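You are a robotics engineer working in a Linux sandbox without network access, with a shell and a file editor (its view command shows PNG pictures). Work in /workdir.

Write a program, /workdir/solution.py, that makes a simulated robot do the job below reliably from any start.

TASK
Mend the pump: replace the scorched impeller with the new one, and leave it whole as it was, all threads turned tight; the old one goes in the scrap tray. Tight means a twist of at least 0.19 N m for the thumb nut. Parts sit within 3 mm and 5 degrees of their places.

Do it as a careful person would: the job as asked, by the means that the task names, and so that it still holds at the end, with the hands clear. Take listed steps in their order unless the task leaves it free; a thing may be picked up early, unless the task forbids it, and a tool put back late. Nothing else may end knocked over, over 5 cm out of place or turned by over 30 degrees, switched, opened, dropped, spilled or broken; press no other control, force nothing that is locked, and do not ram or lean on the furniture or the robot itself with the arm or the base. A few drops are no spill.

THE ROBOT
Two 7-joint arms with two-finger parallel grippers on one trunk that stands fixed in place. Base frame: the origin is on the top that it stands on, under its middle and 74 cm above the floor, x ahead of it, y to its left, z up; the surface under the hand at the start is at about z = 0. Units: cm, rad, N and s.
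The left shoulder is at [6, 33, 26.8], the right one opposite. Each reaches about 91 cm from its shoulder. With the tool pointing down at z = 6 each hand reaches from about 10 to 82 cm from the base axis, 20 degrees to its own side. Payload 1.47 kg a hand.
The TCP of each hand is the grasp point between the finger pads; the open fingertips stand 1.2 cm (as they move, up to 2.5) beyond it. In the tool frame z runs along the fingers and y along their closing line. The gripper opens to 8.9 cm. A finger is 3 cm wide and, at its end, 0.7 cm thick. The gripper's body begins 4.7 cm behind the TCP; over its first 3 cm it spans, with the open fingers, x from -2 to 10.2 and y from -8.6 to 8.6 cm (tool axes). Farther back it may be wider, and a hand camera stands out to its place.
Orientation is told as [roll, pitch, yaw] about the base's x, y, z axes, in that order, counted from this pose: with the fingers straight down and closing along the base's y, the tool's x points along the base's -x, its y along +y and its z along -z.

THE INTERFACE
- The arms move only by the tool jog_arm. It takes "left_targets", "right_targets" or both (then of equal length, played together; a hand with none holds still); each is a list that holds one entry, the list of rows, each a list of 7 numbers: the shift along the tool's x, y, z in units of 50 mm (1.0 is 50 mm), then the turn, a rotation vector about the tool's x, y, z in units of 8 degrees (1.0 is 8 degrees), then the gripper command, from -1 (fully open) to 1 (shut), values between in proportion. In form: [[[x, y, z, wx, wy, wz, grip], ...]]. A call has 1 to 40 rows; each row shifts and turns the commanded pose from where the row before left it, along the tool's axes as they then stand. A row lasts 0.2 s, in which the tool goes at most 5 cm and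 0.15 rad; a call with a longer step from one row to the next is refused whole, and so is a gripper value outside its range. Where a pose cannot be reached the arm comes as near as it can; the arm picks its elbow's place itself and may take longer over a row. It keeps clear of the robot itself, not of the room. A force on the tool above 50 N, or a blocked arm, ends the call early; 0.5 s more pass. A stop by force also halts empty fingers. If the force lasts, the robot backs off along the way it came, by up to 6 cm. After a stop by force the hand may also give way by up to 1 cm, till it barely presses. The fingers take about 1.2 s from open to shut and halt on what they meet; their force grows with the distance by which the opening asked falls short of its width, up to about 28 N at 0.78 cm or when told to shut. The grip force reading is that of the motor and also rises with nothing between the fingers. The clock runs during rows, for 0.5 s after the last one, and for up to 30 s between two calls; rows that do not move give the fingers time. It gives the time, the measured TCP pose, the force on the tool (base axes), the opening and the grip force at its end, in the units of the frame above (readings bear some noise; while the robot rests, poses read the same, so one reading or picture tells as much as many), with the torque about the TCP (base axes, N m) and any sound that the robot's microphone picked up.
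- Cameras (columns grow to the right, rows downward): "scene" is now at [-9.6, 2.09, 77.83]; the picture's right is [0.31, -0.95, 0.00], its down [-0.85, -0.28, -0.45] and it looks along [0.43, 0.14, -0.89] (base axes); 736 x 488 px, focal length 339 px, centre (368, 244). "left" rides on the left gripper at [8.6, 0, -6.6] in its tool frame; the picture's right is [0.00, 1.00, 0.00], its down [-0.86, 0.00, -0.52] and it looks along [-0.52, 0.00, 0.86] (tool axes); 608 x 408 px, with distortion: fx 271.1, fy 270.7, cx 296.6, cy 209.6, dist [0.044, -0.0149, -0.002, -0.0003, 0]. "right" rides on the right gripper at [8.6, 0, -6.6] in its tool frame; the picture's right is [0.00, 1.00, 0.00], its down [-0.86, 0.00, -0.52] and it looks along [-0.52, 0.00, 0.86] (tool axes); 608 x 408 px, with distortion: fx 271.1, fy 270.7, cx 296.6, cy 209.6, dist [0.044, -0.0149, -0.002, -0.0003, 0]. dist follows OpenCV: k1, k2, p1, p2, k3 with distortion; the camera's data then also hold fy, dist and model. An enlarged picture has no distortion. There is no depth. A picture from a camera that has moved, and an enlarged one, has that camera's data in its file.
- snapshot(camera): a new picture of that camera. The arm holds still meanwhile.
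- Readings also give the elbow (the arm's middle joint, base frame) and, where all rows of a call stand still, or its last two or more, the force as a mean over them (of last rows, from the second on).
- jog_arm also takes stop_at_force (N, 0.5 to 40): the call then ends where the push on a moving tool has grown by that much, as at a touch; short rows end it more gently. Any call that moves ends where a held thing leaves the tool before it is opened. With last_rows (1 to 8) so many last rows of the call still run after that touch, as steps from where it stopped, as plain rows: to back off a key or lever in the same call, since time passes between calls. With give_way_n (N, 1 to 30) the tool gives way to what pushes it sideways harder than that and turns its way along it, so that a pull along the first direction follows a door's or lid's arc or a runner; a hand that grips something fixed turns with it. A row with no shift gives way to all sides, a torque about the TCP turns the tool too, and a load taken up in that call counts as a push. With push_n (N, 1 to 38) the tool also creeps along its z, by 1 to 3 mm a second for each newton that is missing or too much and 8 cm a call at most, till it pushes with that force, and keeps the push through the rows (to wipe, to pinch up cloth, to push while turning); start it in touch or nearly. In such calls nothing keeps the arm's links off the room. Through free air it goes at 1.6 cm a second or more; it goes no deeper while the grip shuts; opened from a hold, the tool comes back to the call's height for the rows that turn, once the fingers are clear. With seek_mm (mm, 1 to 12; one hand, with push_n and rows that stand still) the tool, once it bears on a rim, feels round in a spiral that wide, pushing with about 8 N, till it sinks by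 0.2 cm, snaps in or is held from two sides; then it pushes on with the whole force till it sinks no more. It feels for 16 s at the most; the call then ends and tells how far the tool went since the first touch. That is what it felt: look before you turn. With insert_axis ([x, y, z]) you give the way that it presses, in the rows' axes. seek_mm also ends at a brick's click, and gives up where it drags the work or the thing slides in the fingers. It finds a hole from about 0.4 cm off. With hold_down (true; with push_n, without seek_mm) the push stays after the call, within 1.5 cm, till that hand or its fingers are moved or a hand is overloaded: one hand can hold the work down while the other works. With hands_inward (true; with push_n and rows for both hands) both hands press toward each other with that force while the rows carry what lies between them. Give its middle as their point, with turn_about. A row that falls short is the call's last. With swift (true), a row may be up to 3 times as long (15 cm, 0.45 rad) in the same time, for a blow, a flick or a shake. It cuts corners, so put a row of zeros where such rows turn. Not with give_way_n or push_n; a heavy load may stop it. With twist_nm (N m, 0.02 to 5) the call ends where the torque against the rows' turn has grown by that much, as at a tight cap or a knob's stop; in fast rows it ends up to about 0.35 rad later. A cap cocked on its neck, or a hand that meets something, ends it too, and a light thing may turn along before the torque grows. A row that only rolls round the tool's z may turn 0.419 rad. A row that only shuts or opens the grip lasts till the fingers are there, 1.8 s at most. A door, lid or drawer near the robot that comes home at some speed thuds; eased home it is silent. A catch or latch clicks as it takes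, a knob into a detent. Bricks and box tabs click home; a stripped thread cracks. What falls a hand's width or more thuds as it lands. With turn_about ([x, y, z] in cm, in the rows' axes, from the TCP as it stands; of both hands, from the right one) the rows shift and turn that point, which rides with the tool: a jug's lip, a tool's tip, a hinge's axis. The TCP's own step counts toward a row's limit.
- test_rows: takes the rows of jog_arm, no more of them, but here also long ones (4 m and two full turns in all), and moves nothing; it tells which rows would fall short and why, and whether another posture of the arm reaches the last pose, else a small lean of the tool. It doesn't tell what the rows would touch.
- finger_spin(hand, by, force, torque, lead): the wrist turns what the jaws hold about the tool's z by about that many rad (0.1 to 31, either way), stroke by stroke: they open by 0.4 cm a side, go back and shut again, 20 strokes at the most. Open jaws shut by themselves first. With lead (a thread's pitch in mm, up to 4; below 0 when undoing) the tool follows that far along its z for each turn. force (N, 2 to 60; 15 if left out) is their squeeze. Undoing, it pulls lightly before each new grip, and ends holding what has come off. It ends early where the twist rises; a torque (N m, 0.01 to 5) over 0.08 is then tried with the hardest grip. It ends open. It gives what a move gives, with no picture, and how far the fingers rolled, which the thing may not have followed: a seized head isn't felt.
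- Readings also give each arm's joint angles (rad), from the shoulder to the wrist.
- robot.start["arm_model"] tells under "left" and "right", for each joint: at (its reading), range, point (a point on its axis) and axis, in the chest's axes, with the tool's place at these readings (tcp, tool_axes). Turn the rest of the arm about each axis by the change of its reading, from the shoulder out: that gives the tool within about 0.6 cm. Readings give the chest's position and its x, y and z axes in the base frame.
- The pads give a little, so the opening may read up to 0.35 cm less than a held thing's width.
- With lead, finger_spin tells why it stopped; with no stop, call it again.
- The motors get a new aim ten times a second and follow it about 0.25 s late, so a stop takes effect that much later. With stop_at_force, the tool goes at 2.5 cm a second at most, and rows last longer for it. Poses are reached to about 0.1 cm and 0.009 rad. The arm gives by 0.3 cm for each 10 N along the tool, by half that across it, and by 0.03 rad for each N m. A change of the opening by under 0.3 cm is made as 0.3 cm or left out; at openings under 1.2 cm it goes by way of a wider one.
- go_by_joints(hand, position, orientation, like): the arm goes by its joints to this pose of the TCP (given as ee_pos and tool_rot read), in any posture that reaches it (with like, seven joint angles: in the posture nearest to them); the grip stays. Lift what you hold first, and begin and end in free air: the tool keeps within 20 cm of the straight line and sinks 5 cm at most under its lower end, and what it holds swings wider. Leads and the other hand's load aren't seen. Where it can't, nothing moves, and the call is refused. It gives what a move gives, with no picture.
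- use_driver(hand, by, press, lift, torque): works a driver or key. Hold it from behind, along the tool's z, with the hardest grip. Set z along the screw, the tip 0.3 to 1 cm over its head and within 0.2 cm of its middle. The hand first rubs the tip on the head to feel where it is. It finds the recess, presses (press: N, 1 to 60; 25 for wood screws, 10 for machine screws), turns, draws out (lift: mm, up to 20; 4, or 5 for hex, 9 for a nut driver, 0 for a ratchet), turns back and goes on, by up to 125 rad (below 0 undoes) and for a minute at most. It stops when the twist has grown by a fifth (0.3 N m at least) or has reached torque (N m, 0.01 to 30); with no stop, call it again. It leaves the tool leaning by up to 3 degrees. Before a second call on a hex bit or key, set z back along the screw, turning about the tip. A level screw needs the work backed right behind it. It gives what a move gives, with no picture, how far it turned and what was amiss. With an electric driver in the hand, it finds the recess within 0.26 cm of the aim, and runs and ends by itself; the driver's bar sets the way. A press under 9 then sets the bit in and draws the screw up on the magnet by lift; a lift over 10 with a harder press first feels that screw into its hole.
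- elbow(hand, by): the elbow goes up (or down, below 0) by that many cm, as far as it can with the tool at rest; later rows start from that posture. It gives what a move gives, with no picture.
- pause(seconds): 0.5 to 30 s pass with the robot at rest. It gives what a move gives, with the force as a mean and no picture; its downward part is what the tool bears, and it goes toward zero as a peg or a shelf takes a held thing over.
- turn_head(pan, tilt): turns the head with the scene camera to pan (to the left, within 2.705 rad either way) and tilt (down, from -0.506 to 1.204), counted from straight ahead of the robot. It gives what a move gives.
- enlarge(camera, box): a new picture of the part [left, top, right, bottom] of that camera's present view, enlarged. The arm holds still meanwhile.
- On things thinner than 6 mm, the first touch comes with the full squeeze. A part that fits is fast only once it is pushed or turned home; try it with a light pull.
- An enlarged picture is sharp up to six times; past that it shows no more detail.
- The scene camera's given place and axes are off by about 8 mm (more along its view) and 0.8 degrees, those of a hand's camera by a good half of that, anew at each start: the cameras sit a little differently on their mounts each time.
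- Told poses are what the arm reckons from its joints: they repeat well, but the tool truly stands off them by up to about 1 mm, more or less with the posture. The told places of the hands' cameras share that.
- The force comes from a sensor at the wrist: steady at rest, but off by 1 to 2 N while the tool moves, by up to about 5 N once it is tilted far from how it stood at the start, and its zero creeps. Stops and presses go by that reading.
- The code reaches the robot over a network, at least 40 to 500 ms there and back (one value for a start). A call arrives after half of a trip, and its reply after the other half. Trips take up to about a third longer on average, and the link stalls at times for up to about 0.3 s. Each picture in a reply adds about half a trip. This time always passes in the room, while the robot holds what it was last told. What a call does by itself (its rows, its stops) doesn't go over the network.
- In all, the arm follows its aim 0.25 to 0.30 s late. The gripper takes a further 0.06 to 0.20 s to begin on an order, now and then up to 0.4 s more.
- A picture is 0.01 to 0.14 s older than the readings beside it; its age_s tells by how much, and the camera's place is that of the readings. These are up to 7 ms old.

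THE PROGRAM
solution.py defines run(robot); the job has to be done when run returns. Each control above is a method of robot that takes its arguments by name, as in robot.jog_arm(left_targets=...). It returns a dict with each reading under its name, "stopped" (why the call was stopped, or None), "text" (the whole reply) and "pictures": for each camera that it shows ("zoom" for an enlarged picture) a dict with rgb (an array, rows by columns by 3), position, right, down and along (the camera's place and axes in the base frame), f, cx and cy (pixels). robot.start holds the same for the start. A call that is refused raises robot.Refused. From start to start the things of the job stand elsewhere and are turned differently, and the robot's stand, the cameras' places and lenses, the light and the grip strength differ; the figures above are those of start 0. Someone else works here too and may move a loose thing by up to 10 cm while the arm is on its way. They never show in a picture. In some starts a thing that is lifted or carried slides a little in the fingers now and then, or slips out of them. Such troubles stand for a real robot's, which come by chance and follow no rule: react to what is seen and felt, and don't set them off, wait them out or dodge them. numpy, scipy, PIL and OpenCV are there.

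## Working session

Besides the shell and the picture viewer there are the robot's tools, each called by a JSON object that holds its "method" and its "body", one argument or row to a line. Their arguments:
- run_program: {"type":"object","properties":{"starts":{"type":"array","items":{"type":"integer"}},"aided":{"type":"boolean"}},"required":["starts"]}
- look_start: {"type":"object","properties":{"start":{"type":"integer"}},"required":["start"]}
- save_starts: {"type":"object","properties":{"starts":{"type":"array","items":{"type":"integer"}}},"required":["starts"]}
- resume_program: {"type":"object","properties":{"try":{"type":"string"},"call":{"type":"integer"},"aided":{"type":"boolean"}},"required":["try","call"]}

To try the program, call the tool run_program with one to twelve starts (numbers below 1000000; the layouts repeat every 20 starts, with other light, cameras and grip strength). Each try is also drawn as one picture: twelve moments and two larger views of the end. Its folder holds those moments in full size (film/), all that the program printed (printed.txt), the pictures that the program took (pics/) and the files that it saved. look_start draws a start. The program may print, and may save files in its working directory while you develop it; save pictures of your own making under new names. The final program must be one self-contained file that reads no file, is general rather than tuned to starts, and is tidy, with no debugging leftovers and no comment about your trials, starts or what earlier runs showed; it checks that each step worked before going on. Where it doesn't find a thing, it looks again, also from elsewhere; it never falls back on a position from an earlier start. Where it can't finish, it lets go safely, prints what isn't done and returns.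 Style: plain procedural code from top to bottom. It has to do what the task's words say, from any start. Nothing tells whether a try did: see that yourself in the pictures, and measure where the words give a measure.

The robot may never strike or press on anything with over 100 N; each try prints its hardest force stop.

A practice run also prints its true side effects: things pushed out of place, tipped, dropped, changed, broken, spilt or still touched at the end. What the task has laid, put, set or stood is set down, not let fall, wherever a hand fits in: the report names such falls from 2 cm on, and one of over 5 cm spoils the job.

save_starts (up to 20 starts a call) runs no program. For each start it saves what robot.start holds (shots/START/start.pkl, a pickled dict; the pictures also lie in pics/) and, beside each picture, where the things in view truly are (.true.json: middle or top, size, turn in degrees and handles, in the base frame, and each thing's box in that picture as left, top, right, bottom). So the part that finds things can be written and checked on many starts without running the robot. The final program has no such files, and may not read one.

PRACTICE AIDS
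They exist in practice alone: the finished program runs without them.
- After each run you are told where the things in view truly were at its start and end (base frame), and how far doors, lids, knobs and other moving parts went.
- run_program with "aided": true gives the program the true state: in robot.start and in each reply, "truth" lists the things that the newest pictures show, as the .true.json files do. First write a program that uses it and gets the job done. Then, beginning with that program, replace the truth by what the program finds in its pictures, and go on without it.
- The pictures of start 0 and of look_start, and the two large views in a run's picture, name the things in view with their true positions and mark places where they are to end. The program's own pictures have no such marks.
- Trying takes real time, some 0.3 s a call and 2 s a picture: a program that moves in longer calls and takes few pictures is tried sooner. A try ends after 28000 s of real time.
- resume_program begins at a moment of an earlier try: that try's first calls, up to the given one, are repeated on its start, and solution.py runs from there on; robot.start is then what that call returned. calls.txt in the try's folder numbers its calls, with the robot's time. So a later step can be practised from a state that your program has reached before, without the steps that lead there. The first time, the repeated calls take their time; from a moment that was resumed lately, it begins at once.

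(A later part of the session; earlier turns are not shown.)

```bash
cd /workdir/dev; cat src/50_parts.py
```

```text
# ---------------------------------------------------------------- finding, taking and setting down

def outline_of(job, part):
    return part_points(part.kind, stud_offsets(job) if part is job.cover else ())


def look_at(job, hand, part, base, reach):
    return look(job, hand, base + [0, 0, part.kind.height * 0.7], 2 * (part.kind.reach + reach) + 2)


def fit_standing(job, view, part, base, reach, upside_down=False):
    """The pose of the part as it stands within reach of base, and the share of its edges that are seen.
    To a camera whose mount isn't measured, it may seem to stand higher or lower."""
    kind, mount, keyed = part.kind, job.mount[view.camera], part is job.cover
    if upside_down:
        points = rings = ring_points([(0, 0, kind.height - z, radius) for radius, z, _ in [BORE] + kind.cylinders])
    else:
        points = outline_of(job, part)
        rings = ring_points([(0, 0, z, radius) for radius, z in kind.rings + [kind.cylinders[-1][:2]]])
    heights = (0,) if mount.any() else (-0.8, -0.4, 0, 0.4, 0.8)
    pose = best_match(view, mount, rings, [pose_at(base + [0, 0, z]) for z in heights], reach)
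    if keyed:
        pose = best_match(view, mount, points[-3:], [pose + pose_at(yaw=yaw) for yaw in range(-180, 180)], 0.1)
    pose, share = fit_pose(job, view, points, pose, 0.5, heights[-1], 3 * keyed)
    colour = colour_share(job, view, kind.colour, pose[:3] + [0, 0, kind.height], kind.radius * 0.7)
    trace("sight", part.name, "down" if upside_down else "", pose[:4], share, colour)
    return pose_at(at_height(pose, base[2]), pose[3]), share * (keyed or colour > 0.25)


def find_near(job, hand, part, base, reach):
    """Whether the part is within reach of base; if so, it is noted how it rests there.
    Its round edges tell when it stands; where they leave doubt, other ways to rest are tried."""
    kind, view = part.kind, look_at(job, hand, part, base, reach)
    fits = {tilt: fit_standing(job, view, part, base, reach, tilt > 0) for tilt in kind.tilts if tilt % 180 == 0}
    tilt = max(fits, key=lambda tilt: fits[tilt][1])
    pose, share = fits[tilt]
    found = resting(pose[:3], pose[3], tilt, [0, 0, kind.height - kind.waist], askew=base[2] > 1)
    if kind is COVER and share < 0.5:
        found = match_overturned_cover(job, view, base, reach + 2) if base[2] < 1 else None
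        found = found or match_raised_cover(job, view, base, reach + 2)
    elif kind is not COVER and share < 0.7:
        shape = match_shape(job, view, part, base, reach)
        if shape is not None and shape["tilt"] % 180:
            found = shape
        elif share < (0.64 if shape is None else 0.4):
            found = None
    vars(part).update(found or {})
    return found is not None


def likely_places(job, part):
    """Where the part was last; then where views from ever farther off show something like it,
    and the pump's top."""
    last = job.pump.place if part.place is None else part.place
    if part.place is not None:
        yield last
    alike = [other for other in job.parts if other is not part and other.where == "bench"
             and other.kind.colour == part.kind.colour and other.place is not None]
    nearby = (survey(job, hand) for hand in HANDS if apart(job.aim[hand][0], last) < 15)
    for view in itertools.chain(nearby, views_around(job)):
        places = [on_floor(job, place) for place in spot_part(job, view, part.kind)
                  if apart(place, job.pump.place) > 4 and apart(place, last) < 45
                  and all(apart(place, other.place) > other.kind.radius for other in alike)]
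        yield from sorted(places, key=lambda place: apart(place, last) > 15)[:3]
        if apart(last, job.pump.place) < 20:
            yield at_height(job.pump.place, job.pump.kind.top)


def hover(job, point, wanted):
    """Brings the wanted hand, or else the other one, high over a point. Gives that hand, or None.
    It stays nearer the pump where it would come close to something unknown or to the bench's far end."""
    inwards = (job.pump.place - point) / max(apart(point, job.pump.place), 14)
    for shift, hand in itertools.product((0, 7, 14), (wanted, OTHER[wanted])):
        place = at_height(point + shift * inwards, 0)
        distance, bearing = polar(job, hand, place)
        if not 20 < distance < 72 or room_at(job, place[None])[0] < 3 or place[0] > BENCH[job.bare][:, 0].max() - 12:
            continue
        rest(job, OTHER[hand])
        swing = present_swing(job, hand)
        for swing in (np.clip(swing, -150, 150), math.copysign(150, swing)):
            poses = route(job, hand, place, swing + bearing - 180)[:-1]
            if can_reach(job, hand, poses):
                break
        follow(job, hand, poses)
        if hand not in job.wood:
            survey(job, hand)
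        if apart(job.aim[hand][0], place) < 6:
            return hand
    return None


def locate(job, part, wanted):
    """Finds a loose part from above and notes how it rests."""
    for guess in likely_places(job, part):
        hand = hover(job, guess, wanted)
        if hand and find_near(job, hand, part, guess, 3.8 if guess[2] > 5 else 2.5):
            return
    raise Unfinished(f"the {part.name} was not found")


def ways_to_take(part):
    """Leans, each with the yaws that suit the part (None: any), the best first."""
    if part.tilt % 180 == 0:
        return [(lean, None) for lean in ((part.kind.tipping[0],) if part.tilt else ()) + LEANS]
    turns = [(0, 180)] if part.kind is COVER else [(0, 180), (90, -90), range(15, 360, 30)]
    return [(part.kind.tipping[0], [part.yaw])] + [(lean, np.add(part.yaw, some)) for lean in LEANS for some in turns]


def approach(job, part, wanted):
    """Brings a hand close to a loose part, if possible the wanted one, upright.
    Gives that hand with its yaw and lean, or None."""
    for hand, (lean, yaws) in itertools.product((wanted, OTHER[wanted]), ways_to_take(part)):
        if polar(job, hand, part.place)[0] > 80:
            continue
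        rest(job, OTHER[hand])
        if lean:
            rest(job, hand)
        job.opening[hand] = opening_for(hand, part)
        stations = [(part.place, part, 0, lean)]
        if part is job.cover and hand == "right" and not (lean or part.tilt or part.askew):
            stations.append((part.home, job.pump, -part.yaw, 0))
        yaw = choose_yaw(job, hand, part, stations, yaws=yaws)
        if yaw is None:
            continue
        place, axes = grasp_pose(part, part.place, yaw, lean)
        if get_to(job, hand, place - 6 * axes[:, 2], yaw, lean):
            trace("approach", hand, yaw, lean, part.tilt, station_gap(job, hand, part, part.place, part, yaw, lean))
            if hand not in job.wood:
                survey(job, hand)
            return hand, yaw, lean
    return None


def close_on(job, hand, part):
    """Goes in along the fingers and grips the part; notes how it sits in the hand."""
    yaw, lean = tool_angles(job.aim[hand][1])
    place, axes = grasp_pose(part, part.place, yaw, lean)
    move(job, hand, place - 6 * axes[:, 2], axes)
    stopped = move(job, hand, place, step=1, stop_at_force=5)
    if stopped:
        move(job, hand, job.aim[hand][0] - 0.25 * axes[:, 2])
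    near = not stopped or (part.where == "bench" and np.linalg.norm(job.aim[hand][0] - place) < 1)
    width = set_fingers(job, hand, 0) if near else 0
    trace("grip", part.name, stopped and np.linalg.norm(job.aim[hand][0] - place), width)
    if not (0.7 if part.tilt else part.kind.width - 0.6) < width < part.kind.width + 1.4:
        let_go(job, hand, part)
        return False
    place, axes = measured_pose(job, hand)
    part.offset = axes.T @ (part.place + part.waist * bool(part.tilt) - place) * [1, 0, 1]
    part.turn, part.gripped_width = wrap(part.yaw - yaw), width
    job.held = hand, part
    return True


def let_go(job, hand, part):
    """Opens the fingers and draws them back clear of the part."""
    job.held = None
    set_fingers(job, hand, opening_for(hand, part))
    place, axes = job.aim[hand]
    move(job, hand, place - 6 * axes[:, 2], step=2)


def draw_out(job, hand, part, yaw, lean):
    """Draws the held part back the way the hand came, and out from under the pump's lugs."""
    place, axes = job.aim[hand]
    place = place - 6 * axes[:, 2]
    move(job, hand, place, step=1.5)
    distance = apart(part.place, job.pump.place)
    if part.place[2] < 5:
        overlap = max(job.pump.kind.reach + part.kind.reach - distance, 0)
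        place = place + at_height(part.place - job.pump.place, 0) * overlap / distance
    move(job, hand, place, tool_axes(yaw, lean), step=1.5)
    part.cant = np.zeros(3)


def make_room(job, part):
    """Moves away the taller parts that stand close by this one."""
    crowd = [other for other in job.parts
             if other.where == "bench" and other.place is not None and other.kind.height > part.kind.height
             and apart(other.place, part.place) < other.kind.reach + part.kind.reach + 3]
    if not crowd:
        raise Unfinished(f"no hand can get at the {part.name}")
    for other in crowd:
        take_from_bench(job, other, "right")
        set_aside(job, "right", other, ["right"])


def stand_up(job, hand, part, lean):
    """Tips the held part towards upright by leaning the hand over, and sets it down. If the hand
    couldn't take it the right way for that, it lays the part on a free spot where it can."""
    first, last = part.kind.tipping
    turn = part.turn if part.tilt % 180 else 0
    if abs(turn) < 14 and lean == first:
        set_aside(job, hand, part, [hand], [(0, last)])
    else:
        set_aside(job, hand, part, {hand, "right"}, [(0, lean), (turn, first)])


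def take_from_bench(job, part, wanted):
    """Ends with the part in the wanted hand, held upright; one that rests awkwardly is moved first."""
    for _ in range(10):
        locate(job, part, wanted)
        way, tilt = approach(job, part, wanted), part.tilt
        if way is None:
            make_room(job, part)
            continue
        hand, yaw, lean = way
        if not (tilt or part.askew) and (not find_near(job, hand, part, part.place, 1.5) or part.tilt):
            continue
        if close_on(job, hand, part):
            draw_out(job, hand, part, yaw, lean)
            if tilt:
                stand_up(job, hand, part, lean)
            elif hand != wanted or lean or part.askew:
                set_aside(job, hand, part, {hand, wanted}, [(0, lean)])
            else:
                return
    raise Unfinished(f"the {part.name} could not be picked up")


def lay_over(job, hand, yaw):
    """Lowers the cover's held ear in an arc round its far edge, which bears on the bench;
    the ear turns between the pads."""
    start, axes = job.aim[hand]
    first = math.asin(min(start[2] / COVER.hang, 1))
    for angle in np.linspace(first, math.asin((tip_depth(axes) + 0.3) / COVER.hang), 8)[1:]:
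        place = start + COVER.hang * (math.cos(angle) - math.cos(first)) * heading(yaw)
        stopped = move(job, hand, at_height(place, COVER.hang * math.sin(angle)), step=0.5, stop_at_force=15)
        trace("lay over", job.aim[hand][0], job.now[hand + "_wrist_force"], stopped)
        if stopped:
            return


def set_down(job, hand, part, base, yaw, lean):
    """Lowers the held part till it touches, and lets go. False if it met something on the way."""
    axes = tool_axes(yaw, lean)
    place = base + [0, 0, part.kind.hang if part.tilt else 0] - axes @ part.offset
    above = place + [0, 0, 1.3 + 2 * part.askew]
    if not get_to(job, hand, above + [0, 0, 4.7], yaw, lean) or move(job, hand, above, step=1, stop_at_force=5):
        return False
    lowest = base[2] + tip_depth(axes) if part.tilt else place[2] - 0.6
    move(job, hand, at_height(place, lowest), step=0.1, stop_at_force=2)
    trace("set down", part.name, job.aim[hand][0][2] - place[2], job.aim[hand][0][2] - tip_depth(axes))
    if part is job.cover and part.tilt and lean == COVER.tipping[1]:
        lay_over(job, hand, yaw)
    part.where, part.place = "bench", base
    let_go(job, hand, part)
    return True


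def set_aside(job, hand, part, hands, holds=((0, 0),)):
    """Sets the held part on a free spot that these hands can reach, and sees that it is there.
    holds: the turn and lean of the hand that sets it down, then of one that is to take it again."""
    spots, lean = free_spots(job, part, hands), holds[0][1]
    for least_gap, spot in itertools.product((2.0, 0.5), spots):
        yaw = choose_yaw(job, hand, part, [(spot, part, *hold) for hold in holds], least_gap)
        if yaw is not None and set_down(job, hand, part, spot, yaw, lean):
            if lean > 30:
                rest(job, hand)
            if not part.tilt and (lean > 30 or not find_near(job, hand, part, spot, 1.2)):
                locate(job, part, hand)
            return
    raise Unfinished(f"there is no room to set the {part.name} down")
```

```bash
cd /workdir/dev; cat src/60_pump.py src/70_run.py; cat tail.py mkdev.sh stress.py
```

```text
# ---------------------------------------------------------------- work on the pump

def find_pump(job):
    """Finds the pump, then measures it and the right hand's camera from several sides."""
    rest(job, "left")
    for view in views_around(job):
        found = spot_pump(job, view)
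        if found is None:
            continue
        rest(job, "left")
        get_to(job, "right", at_height(found[0], 33), -90)
        close = spot_pump(job, survey(job, "right"))
        if close is None:
            continue
        middle, views = close[0], []
        for shift, yaw in (([0, 0, 27], -90), ([0, -6.5, 20], -90), ([5, 0, 19], -90),
                           ([0, 0, 18.5], -170), ([0, 0, 18.5], -255)):
            move(job, "right", middle + shift, tool_axes(yaw))
            views.append(look(job, "right", middle + [0, 0, 12], 20 if shift[2] > 25 else 14))
        values, share = fit_pump(job, views, *close)
        trace("pump", values, share)
        if share > 0.5:
            break
    else:
        raise Unfinished("the pump was not found")
    job.mount["right"] = values[:6]
    job.pump.place = at_height(values[6:8], 0)
    if view.camera == "scene":
        job.mount["scene"][:3] += view.axes.T @ (job.pump.place - found[0])
    for part in job.parts:
        part.home = at_height(job.pump.place, part.kind.seat)
    for nut, angle in zip(job.nuts, values[8:]):
        nut.home = nut.home + STUD_RADIUS * heading(angle)
    for part in job.parts:
        part.place = part.home if part.where == "pump" else None
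    for view in views:
        add_to_map(job, view)
    view = survey(job, "scene")
    job.new.place = next(iter(spot_part(job, view, job.new.kind)), None)
    add_to_map(job, view)


def hover_over_home(job, part, yaw=None):
    if yaw is None:
        yaw = choose_yaw(job, "right", part, [(part.home, job.pump, 0, 0)])
    if yaw is None or not get_to(job, "right", part.home + [0, 0, part.kind.grasp + 6], yaw):
        raise Unfinished(f"the {part.name}'s place on the pump is out of reach")


def is_home(job, part):
    """Seen at a slant from over its place, a part that sits too high seems shifted.
    A nut counts as home anywhere along its thread."""
    pose, share = fit_standing(job, look_at(job, "right", part, part.home, 1.0), part, part.home, 1.0)
    return share > 0.5 and apart(pose[:3], part.home) < (0.8 if part.kind is NUT else 0.25) and abs(pose[3]) < 4


def note_in_pump(job, part, fitted):
    vars(part).update(resting(part.home), where="pump" if fitted else "bench")
    job.pump.kind = CLOSED_PUMP if job.cover.where == "pump" else OPEN_PUMP


def find_dropped(job):
    """Opens the empty hand and sees whether the part has dropped back into its place or elsewhere."""
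    hand, part = job.held
    print(f"The {part.name} has slipped out of the hand.")
    place = job.aim[hand][0]
    let_go(job, hand, part)
    vars(part).update(resting(on_floor(job, place)), where="bench")
    if hand == "right" and apart(place, part.home) < 10 and hover(job, part.home, hand) == hand and is_home(job, part):
        note_in_pump(job, part, True)
        return
    job.pump.kind = CLOSED_PUMP if job.cover.where == "pump" else OPEN_PUMP
    locate(job, part, hand)


def lift_off(job, part):
    """Draws the held part up off its shaft or studs."""
    top = at_height(job.aim["right"][0], part.kind.rim + part.kind.grasp + 1.2)
    for _ in range(3):
        if not move(job, "right", top, step=0.4, stop_at_force=12):
            note_in_pump(job, part, False)
            return True
        ease_sideways(job)
    return False


def force(job):
    return np.array(job.now["right_wrist_force"], float)


def ease_sideways(job):
    """Shifts the hand by as much as the side force bends the arm."""
    move(job, "right", job.aim["right"][0] + np.clip(0.015 * at_height(force(job), 0), -0.15, 0.15))


def take_from_pump(job, part):
    rest(job, "left")
    job.opening["right"] = part.kind.opening
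    for _ in range(3):
        hover_over_home(job, part)
        if is_home(job, part) and close_on(job, "right", part):
            if not lift_off(job, part):
                raise Unfinished(f"the {part.name} is stuck in the pump")
            return
    raise Unfinished(f"the {part.name} could not be taken off the pump")


def remove(job, part):
    """Takes a nut, the cover or the bush off the pump and stands it on the bench."""
    if part.where == "bench":
        take_from_bench(job, part, "right")
    elif part.kind is NUT:
        undo_nut(job, part)
    else:
        take_from_pump(job, part)
    set_aside(job, "right", part, ["right"])


def measure_hold(job, part):
    """Sees how far the part has slid down in the fingers, and how the cover is turned in them."""
    place, axes = measured_pose(job, "right")
    yaw = tool_angles(axes)[0]
    base, points = place + axes @ part.offset, outline_of(job, part)
    view = look(job, "right", base + [0, 0, part.kind.height * 0.6], 2 * part.kind.reach + 3)
    poses = [pose_at(base + [0, 0, z], yaw + part.turn) for z in np.arange(-1.2, 0.21, 0.04)]
    keyed = part is job.cover
    pose, share = fit_pose(job, view, points, best_match(view, job.mount["right"], points, poses, 0), 0.05, 0.3, 3 * keyed)
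    trace("hold", part.name, axes.T @ (pose[:3] - base), wrap(pose[3] - yaw - part.turn), share)
    if share > 0.5:
        part.offset = part.offset + axes.T @ (pose[:3] - base) * [keyed, 0, 1]
        part.turn = pose[3] - yaw


def held_base(job, part):
    place, axes = measured_pose(job, "right")
    return place + axes @ part.offset


def aim_held(job, part, base, axes):
    """Brings the held part's underside to base, correcting by the measured pose."""
    move(job, "right", base - axes @ part.offset, axes, step=0.5, stop_at_force=5)
    error = at_height(base - held_base(job, part), 0)
    if np.linalg.norm(error) > 0.06:
        move(job, "right", job.aim["right"][0] + error)


def slide_on(job, part, yaw, depth):
    """Lowers the held part over its shaft or studs down to that height, feeling for the way in."""
    kind = part.kind
    if not get_to(job, "right", at_height(part.home, kind.rim + kind.grasp + 3), yaw):
        return False
    for x, y in FEEL_AROUND:
        measure_hold(job, part)
        axes = tool_axes(-part.turn if part is job.cover else yaw)
        aim_held(job, part, at_height(part.home, kind.rim + 0.8) + axes @ [x, y, 0], axes)
        move(job, "right", job.aim["right"][0] - [0, 0, kind.rim + 1.3 - depth], step=0.1, stop_at_force=3)
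        slack = 0.25
        trace("down", part.name, (x, y), at_height(held_base(job, part) - part.home, held_base(job, part)[2] - depth), force(job))
        if held_base(job, part)[2] > depth + slack:
            if "it sank" in (jog(job, "right", still_rows(job, "right", 10), push_n=6, seek_mm=3) or ""):
                slack = 0.5
            job.aim["right"] = measured_pose(job, "right")
            trace("seek", slack, at_height(held_base(job, part) - part.home, held_base(job, part)[2] - depth), force(job))
        base = held_base(job, part)
        if base[2] < depth + slack and apart(base, part.home) < 0.5:
            note_in_pump(job, part, True)
            return True
        if not lift_off(job, part):
            raise Unfinished(f"the {part.name} is stuck in the pump")
    return False


def refit(job, part):
    """Puts the new impeller, the bush or the cover into its place on the pump."""
    for _ in range(5):
        if part.where == "pump":
            return
        take_from_bench(job, part, "right")
        yaw = -part.turn if part is job.cover else choose_yaw(job, "right", part, [(part.home, job.pump, 0, 0)])
        if yaw is None or not slide_on(job, part, yaw, part.kind.seat):
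            set_aside(job, "right", part, ["right"])
            continue
        let_go(job, "right", part)
        hover_over_home(job, part, yaw)
        note_in_pump(job, part, is_home(job, part))
    raise Unfinished(f"the {part.name} would not go into its place")


# ---------------------------------------------------------------- the thumb nuts

def stroke_range(job, nut):
    """The least and the most yaw of the widest arc through which the hand can turn this nut."""
    if nut.arc is None:
        job.opening["right"] = nut.kind.opening
        place = nut.home + [0, 0, nut.kind.grasp]
        first = polar(job, "right", place)[1] - 180 - MAX_SWING
        yaws = [yaw for yaw in first + np.arange(0, 2 * MAX_SWING + 1, 20)
                if clearance(job, place, tool_axes(yaw), nut.kind.opening, job.pump) > 0.5
                and can_reach(job, "right", route(job, "right", place, yaw))]
        arc = max(np.split(yaws, np.flatnonzero(np.diff(yaws) > 21) + 1), key=len)
        if len(arc) < 5:
            raise Unfinished(f"the hand has no room to turn the {nut.name}")
        nut.arc = arc[0] + 8, arc[-1] - 8
        trace("arc", nut.name, nut.arc)
    return nut.arc


def roll_to(job, nut, yaw):
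    """Rows that roll the hand over this nut to that yaw."""
    return roll_rows(job, "right", present_swing(job, "right") - swing_at(job, "right", nut.home, yaw))


def turn_nut(job, nut, yaw, **options):
    """Rolls the held nut to that yaw and counts how far it has risen on its thread."""
    swing = present_swing(job, "right")
    stopped = jog(job, "right", roll_to(job, nut, yaw), **options)
    nut.rise += THREAD_PITCH * (present_swing(job, "right") - swing) / 360
    return stopped


def regrip(job, nut, yaw):
    """Lets go of the nut, rolls back to that yaw and grips again.
    Gives the wrist's upward force and twist with nothing held."""
    job.opening["right"] = nut.kind.opening
    place = nut.home + [0, 0, nut.kind.grasp + np.clip(nut.rise, 0, THREAD_START - nut.kind.seat)]
    upright = rows_through(job, "right", [(place, tool_axes(tool_angles(job.aim["right"][1])[0]))])
    jog(job, "right", still_rows(job, "right", 1) + upright + roll_to(job, nut, yaw))
    unloaded = force(job)[2], job.now["right_torque"][2]
    set_fingers(job, "right", 0)
    return unloaded


def turn_slowly(job, unloaded, limit, angle):
    """Turns the held nut in small steps, by that angle at most, till its twist at rest reaches
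    the limit. Gives the twists felt."""
    twists = [0.0, 0.0]
    for _ in range(0, int(angle), 3):
        jog(job, "right", roll_rows(job, "right", 3) + still_rows(job, "right", 1))
        twists.append(job.now["right_torque"][2] - unloaded)
        if twists[-1] >= limit:
            break
    trace("twists", np.array(twists[2:]))
    return twists


def is_on_thread(job, unloaded):
    """Tries the held nut with a light pull."""
    place, axes = job.aim["right"]
    pull = rows_through(job, "right", [(place + [0, 0, 0.45], axes)], step=0.25)
    jog(job, "right", pull + still_rows(job, "right", 2))
    trace("pull", force(job), unloaded)
    if force(job)[2] - unloaded > -3.5:
        return False
    move(job, "right", place)
    return True


def grip_nut(job, nut, yaw):
    """Takes hold of a nut on its stud. Gives the wrist's upward force and twist with nothing held."""
    job.opening["right"] = nut.kind.opening
    for _ in range(3):
        hover_over_home(job, nut, yaw)
        unloaded = force(job)[2], job.now["right_torque"][2]
        if close_on(job, "right", nut):
            return unloaded
    raise Unfinished(f"the {nut.name} could not be gripped")


def undo_nut(job, nut):
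    """Ends with the nut in the hand, clear of its stud."""
    rest(job, "left")
    least, most = stroke_range(job, nut)
    unloaded = grip_nut(job, nut, (least + most) / 2)[0]
    for _ in range(int(14 * 360 / (most - least))):
        turn_nut(job, nut, most)
        if not is_on_thread(job, unloaded) and lift_off(job, nut):
            trace("undone", nut.name, nut.rise)
            nut.offset = np.array([0, 0, nut.kind.grasp])
            return
        unloaded = regrip(job, nut, least)[0]
    raise Unfinished(f"the {nut.name} does not come off")


def start_nut(job, nut, yaw):
    """Ends with the nut in the hand, resting on the start of its thread."""
    for _ in range(5):
        take_from_bench(job, nut, "right")
        if slide_on(job, nut, yaw, THREAD_START):
            move(job, "right", job.aim["right"][0] - [0, 0, 0.1])
            nut.rise = THREAD_START - nut.kind.seat
            return
        set_aside(job, "right", nut, ["right"])
    raise Unfinished(f"the {nut.name} would not go onto its stud")


def gets_snug(job, nut):
    """Turns the held nut down, stroke by stroke, till it bears on something."""
    least, most = stroke_range(job, nut)
    for _ in range(int(14 * 360 / (most - least))):
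        stopped = turn_nut(job, nut, least, twist_nm=SNUG)
        trace("stroke", nut.rise, force(job), job.now["right_torque"], stopped and stopped[:50])
        unloaded = regrip(job, nut, most)[1]
        if stopped and turn_slowly(job, unloaded, SNUG, 24)[-1] >= SNUG:
            return True
    return False


def run_nut_down(job, nut):
    """A nut that gets snug before it has gone most of its thread is taken off and started anew."""
    yaw = np.mean(stroke_range(job, nut))
    for _ in range(3):
        if nut.where == "pump":
            grip_nut(job, nut, yaw)
        else:
            start_nut(job, nut, yaw)
        snug = gets_snug(job, nut)
        let_go(job, "right", nut)
        trace("snug", snug, nut.rise)
        if snug and nut.rise < 0.27:
            return
        remove(job, nut)
    raise Unfinished(f"the {nut.name} does not run down onto the cover")


def tighten_nut(job, nut):
    """Turns the nut till the wrist feels that it is tight."""
    least, most = stroke_range(job, nut)
    for _ in range(4):
        unloaded = grip_nut(job, nut, (least + most) / 2)[1]
        twists = turn_slowly(job, unloaded, TIGHT, min((most - least) / 2, 90))
        let_go(job, "right", nut)
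        if twists[-1] >= TIGHT or sorted(twists)[-2] >= TIGHT_ENOUGH:
            print(f"The {nut.name} is tight at {max(twists):.2f} N m.")
            return
    raise Unfinished(f"the {nut.name} does not get tight")


# ---------------------------------------------------------------- the scrap tray

def find_tray(job):
    job.tray.place = None
    if not any(job.tray.place is not None for _ in views_around(job)):
        raise Unfinished("the scrap tray was not found")


def way_into_tray(job, hand):
    """A place on the tray's floor, with a yaw and a lean, that this hand can reach; or None."""
    corners = [job.tray.place + 2.2 * heading(job.tray.yaw + turn) for turn in (45, 135, 225, 315)]
    handiest = min(corners, key=lambda corner: abs(polar(job, hand, corner)[0] - 45))
    for base, lean in ((job.tray.place, 0), (handiest, 0), (handiest, 15)):
        base = on_floor(job, base)
        yaw = choose_yaw(job, hand, job.old, [(base, job.old, 0, lean)])
        if yaw is not None:
            return base, yaw, lean
    return None


def scrap(job, part):
    """Lays the old impeller in the tray; what the right hand can't reach, the left one takes over."""
    if job.tray.place is None:
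        find_tray(job)
    if part.where == "pump":
        take_from_pump(job, part)
    for _ in range(6):
        if job.held is None:
            take_from_bench(job, part, "right" if polar(job, "right", job.tray.place)[0] < 60 else "left")
        hand = job.held[0]
        way = way_into_tray(job, hand)
        if way is None:
            set_aside(job, hand, part, HANDS)
            take_from_bench(job, part, OTHER[hand])
            continue
        base, yaw, lean = way
        follow(job, hand, route(job, hand, base, yaw, lean)[:-1])
        expected, view = job.tray.place, survey(job, hand)
        trace("tray", hand, way, job.tray.place, colour_share(job, view, "gold", base, 2.5))
        if apart(job.tray.place, expected) > 1.5:
            continue
        if colour_share(job, view, "gold", base, 2.5) < 0.8:
            set_aside(job, hand, part, HANDS)
            find_tray(job)
        elif set_down(job, hand, part, base, yaw, lean) and lies_in_tray(job, hand, part):
            part.where = "tray"
            return
    raise Unfinished("the old impeller could not be laid in the tray")


def lies_in_tray(job, hand, part):
    move(job, hand, at_height(job.aim[hand][0], TRAVEL_HEIGHT))
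    return any(outside_tray(job, place) < -1 for place in spot_part(job, survey(job, hand), part.kind))


# ---------------------------------------------------------------- the job

def new_part(name, kind, where):
    """where: pump, tray, or bench for one that is loose. home: its place in the pump.
    offset, turn and gripped_width tell how it sits in the hand; arc and rise are a nut's."""
    part = SimpleNamespace(name=name, kind=kind, where=where, home=None, offset=None, turn=0.0,
                           gripped_width=0.0, arc=None, rise=0.0, **resting((0, 0, 0)))
    part.place = None
    return part


def new_job(robot):
    job = SimpleNamespace(
        robot=robot, now=dict(robot.start), held=None, bumps=0, wood={},
        bare=np.zeros(BENCH.shape[:2], bool), room=np.zeros(BENCH.shape[:2], np.float32),
        mount={camera: np.zeros(6) for camera in (*HANDS, "scene")},
        pump=SimpleNamespace(place=None, kind=CLOSED_PUMP), tray=SimpleNamespace(place=None, yaw=0.0),
        nuts=[new_part(f"{order} thumb nut", NUT, "pump") for order in ("first", "second", "third")],
        cover=new_part("cover", COVER, "pump"), bush=new_part("thrust bush", BUSH, "pump"),
        old=new_part("old impeller", OLD_IMPELLER, "pump"), new=new_part("new impeller", NEW_IMPELLER, "bench"))
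    job.parts = [*job.nuts, job.cover, job.bush, job.old, job.new]
    models = robot.start["arm_model"]
    job.first_pose = {hand: measured_pose(job, hand) for hand in HANDS}
    job.first_view = {camera: make_view(camera, picture) for camera, picture in robot.start["pictures"].items()}
    job.aim = dict(job.first_pose)
    job.opening = {hand: FULL_OPENING for hand in HANDS}
    job.shoulder = {hand: np.array(models[hand]["point"][0][:2], float) for hand in HANDS}
    job.wrist_sense = {hand: np.sign(models[hand]["axis"][6][2]) for hand in HANDS}
    return job


def carry_out(job, step, *parts):
    """Does a step. After a slip it finds the part and takes the step up again."""
    for _ in range(6):
        try:
            return step(job, *parts)
        except Slipped:
            find_dropped(job)
    raise Unfinished("the part keeps slipping out of the hand")


def clear_hands(job):
    """Lets go of what a hand still holds, on the pump or on the bench, and moves both arms away."""
    if job.held:
        hand, part = job.held
        try:
            if part.where == "bench":
                set_aside(job, hand, part, [hand])
        except (Unfinished, Slipped, job.robot.Refused):
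            if job.held:
                job.held = None
                move(job, hand, at_height(job.aim[hand][0], 2), step=0.5, stop_at_force=3)
        let_go(job, hand, part)
    for hand in HANDS:
        try:
            rest(job, hand)
        except job.robot.Refused as refusal:
            print(f"The {hand} arm stays where it is: {refusal}")


def list_steps(job):
    return [("find the pump", find_pump),
            *[(f"take off the {part.name}", remove, part) for part in (*job.nuts, job.cover, job.bush)],
            ("lay the old impeller in the scrap tray", scrap, job.old),
            *[(f"fit the {part.name}", refit, part) for part in (job.new, job.bush, job.cover)],
            *[(f"run the {nut.name} down", run_nut_down, nut) for nut in job.nuts],
            *[(f"tighten the {nut.name}", tighten_nut, nut) for nut in job.nuts]]


def run(robot):
    job = new_job(robot)
    steps = list_steps(job)
    for index, (_, step, *parts) in enumerate(steps):
        try:
            carry_out(job, step, *parts)
        except (Unfinished, robot.Refused) as trouble:
            print(f"Stopped: {trouble}. Not done: " + "; ".join(name for name, *_ in steps[index:]) + ".")
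            break
    else:
        print("The pump is mended and the old impeller lies in the scrap tray.")
    clear_hands(job)


# ---- development only
import zlib, base64, builtins, pickle, re, traceback
np.set_printoptions(precision=2, suppress=True, linewidth=250)
_J = {}
def trace(*a):
    job = _J.get('job')
    with open('log.txt', 'a') as f:
        builtins.print(f"[{_J.get('n',0)} {job.now['time']:.0f}s]" if job else '', *[round(x, 2) if isinstance(x, float) else x for x in a], file=f)
def print(*a):
    trace('PRINT', *a)
    if not re.search('is tight at', a[0]): builtins.print(*[str(x)[:160] for x in a])
_call = call
def call(job, control, **k):
    _J['n'] = _J.get('n', 0) + 1
    r = _call(job, control, **k)
    if r.get('stopped') and not re.search('by as much as was asked|torque grew|it sank', r['stopped']): trace('STOP', r['stopped'][:200])
    for l in r.get('text', '').split('\n'):
        if re.search('sound|thud|crack|click|heard|short', l): trace('TEXT', l[:200])
    return r
_can = can_reach
def can_reach(*a):
    _J['t'] = _J.get('t', 0) + 1; _J['n'] = _J.get('n', 0) + 1
    return _can(*a)
_new_job = new_job
def new_job(robot):
    if 'RESUME' in globals():
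        d = pickle.loads(zlib.decompress(base64.b64decode(RESUME[1]))); _J['n'] = d.pop('n')
        _J['job'] = SimpleNamespace(robot=robot, **d)
        for part in d['parts']:
            part.kind = next(k for k in (NUT, COVER, BUSH, NEW_IMPELLER, OLD_IMPELLER) if k.colour == part.kind.colour and k.seat == part.kind.seat)
            for k, v in vars(new_part('', NUT, '')).items():
                if not hasattr(part, k): setattr(part, k, v)
        d['pump'].kind = CLOSED_PUMP if d['cover'].where == 'pump' else OPEN_PUMP; _J['job'].bumps = 0
    else: _J['job'] = _new_job(robot)
    return _J['job']
_list = list_steps
def list_steps(job):
    def w(i, name, f):
        def g(job, *p):
            trace('=====', i, name, 'tests', _J.get('t', 0))
            d = {k: v for k, v in vars(job).items() if k != 'robot'}
            d['now'] = {k: v for k, v in job.now.items() if k != 'pictures'}; d['n'] = _J.get('n', 0)
            d['first_view'] = {c: SimpleNamespace(**{**vars(v), 'rgb': np.zeros(v.rgb.shape[:2], bool)}) for c, v in job.first_view.items()}
            again = _J.setdefault('again', {}); again[i] = again.get(i, -1) + 1
            open(f'state{i}' + 'r' * again[i] + '.pkl', 'wb').write(zlib.compress(pickle.dumps(d)))
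            try: return f(job, *p)
            except (Unfinished, Slipped, job.robot.Refused): raise
            except Exception: trace(traceback.format_exc()); raise
        return g
    return [(n, w(i, n, f), *p) for i, (n, f, *p) in enumerate(_list(job))][RESUME[0] if 'RESUME' in globals() else 0:globals().get('UNTIL', 99)]
_look = look
def look(*a):
    v = _look(*a); _J['pic'] = _J['n']; return v
_fd = find_dropped
def find_dropped(job):
    trace('SLIP at', job.aim[job.held[0]][0], 'width', job.now[job.held[0] + '_width'])
    d = {k: v for k, v in vars(job).items() if k != 'robot'}
    d['now'] = {k: v for k, v in job.now.items() if k != 'pictures'}; d['n'] = _J.get('n', 0)
    d['first_view'] = {c: SimpleNamespace(**{**vars(v), 'rgb': np.zeros(v.rgb.shape[:2], bool)}) for c, v in job.first_view.items()}
    open(f'stateslip{d["n"]}.pkl', 'wb').write(zlib.compress(pickle.dumps(d)))
    part = job.held[1]
    _fd(job)
    trace('FOUND', part.name, part.where, part.place, part.tilt)
#!/bin/sh
cd /workdir; cat dev/src/*.py dev/tail.py $1 > solution.py; python -c "import solution" && wc -l solution.py
# ---- stress test: lets parts go in mid-carry
import random
_jog = jog
_ST = {}
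def jog(job, hand, rows, **o):
    if job.held and job.held[0] == hand and not o:
        part = job.held[1]
        rng = _ST.setdefault('rng', random.Random(int(job.first_view['scene'].origin[0] * 1000) + SEED))
        key = 'nut' if part.kind is NUT else part.name.split()[-1]
        if _ST.get(part.name, 0) < MAXDROP and not part.tilt:
            for k, row in enumerate(rows):
                if rng.random() < np.linalg.norm(row[:3]) * 5 / STRESS[key]:
                    _ST[part.name] = _ST.get(part.name, 0) + 1
                    k = max(k - 1, 0)
                    job.opening[hand] = min(part.gripped_width + 1.2, 8.9)
                    g = grip_command(job.opening[hand])
                    _jog(job, hand, rows[:k] + [r[:6] + [g] for r in rows[k:k + 3]])
                    trace('INJECT', part.name)
                    raise Slipped
    return _jog(job, hand, rows, **o)
```

```bash
cd /workdir; dev/mkdev.sh; cat dev/L; ls | head -30; ls runs 2>/dev/null | tail -5
```

```text
1603 solution.py
#!/bin/sh
grep -v -E '\] (pull|arc|undone|stroke|twists) ' /workdir/runs/$1*/log.txt | sed -E 's/ +/ /g; s/thumb //; s/np.float64//g' | cut -c1-${2:-140}
dev
pics
runs
shots
solution.py
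start0
038_start407
038_start408
038_start409
038_start410
038_start411
```

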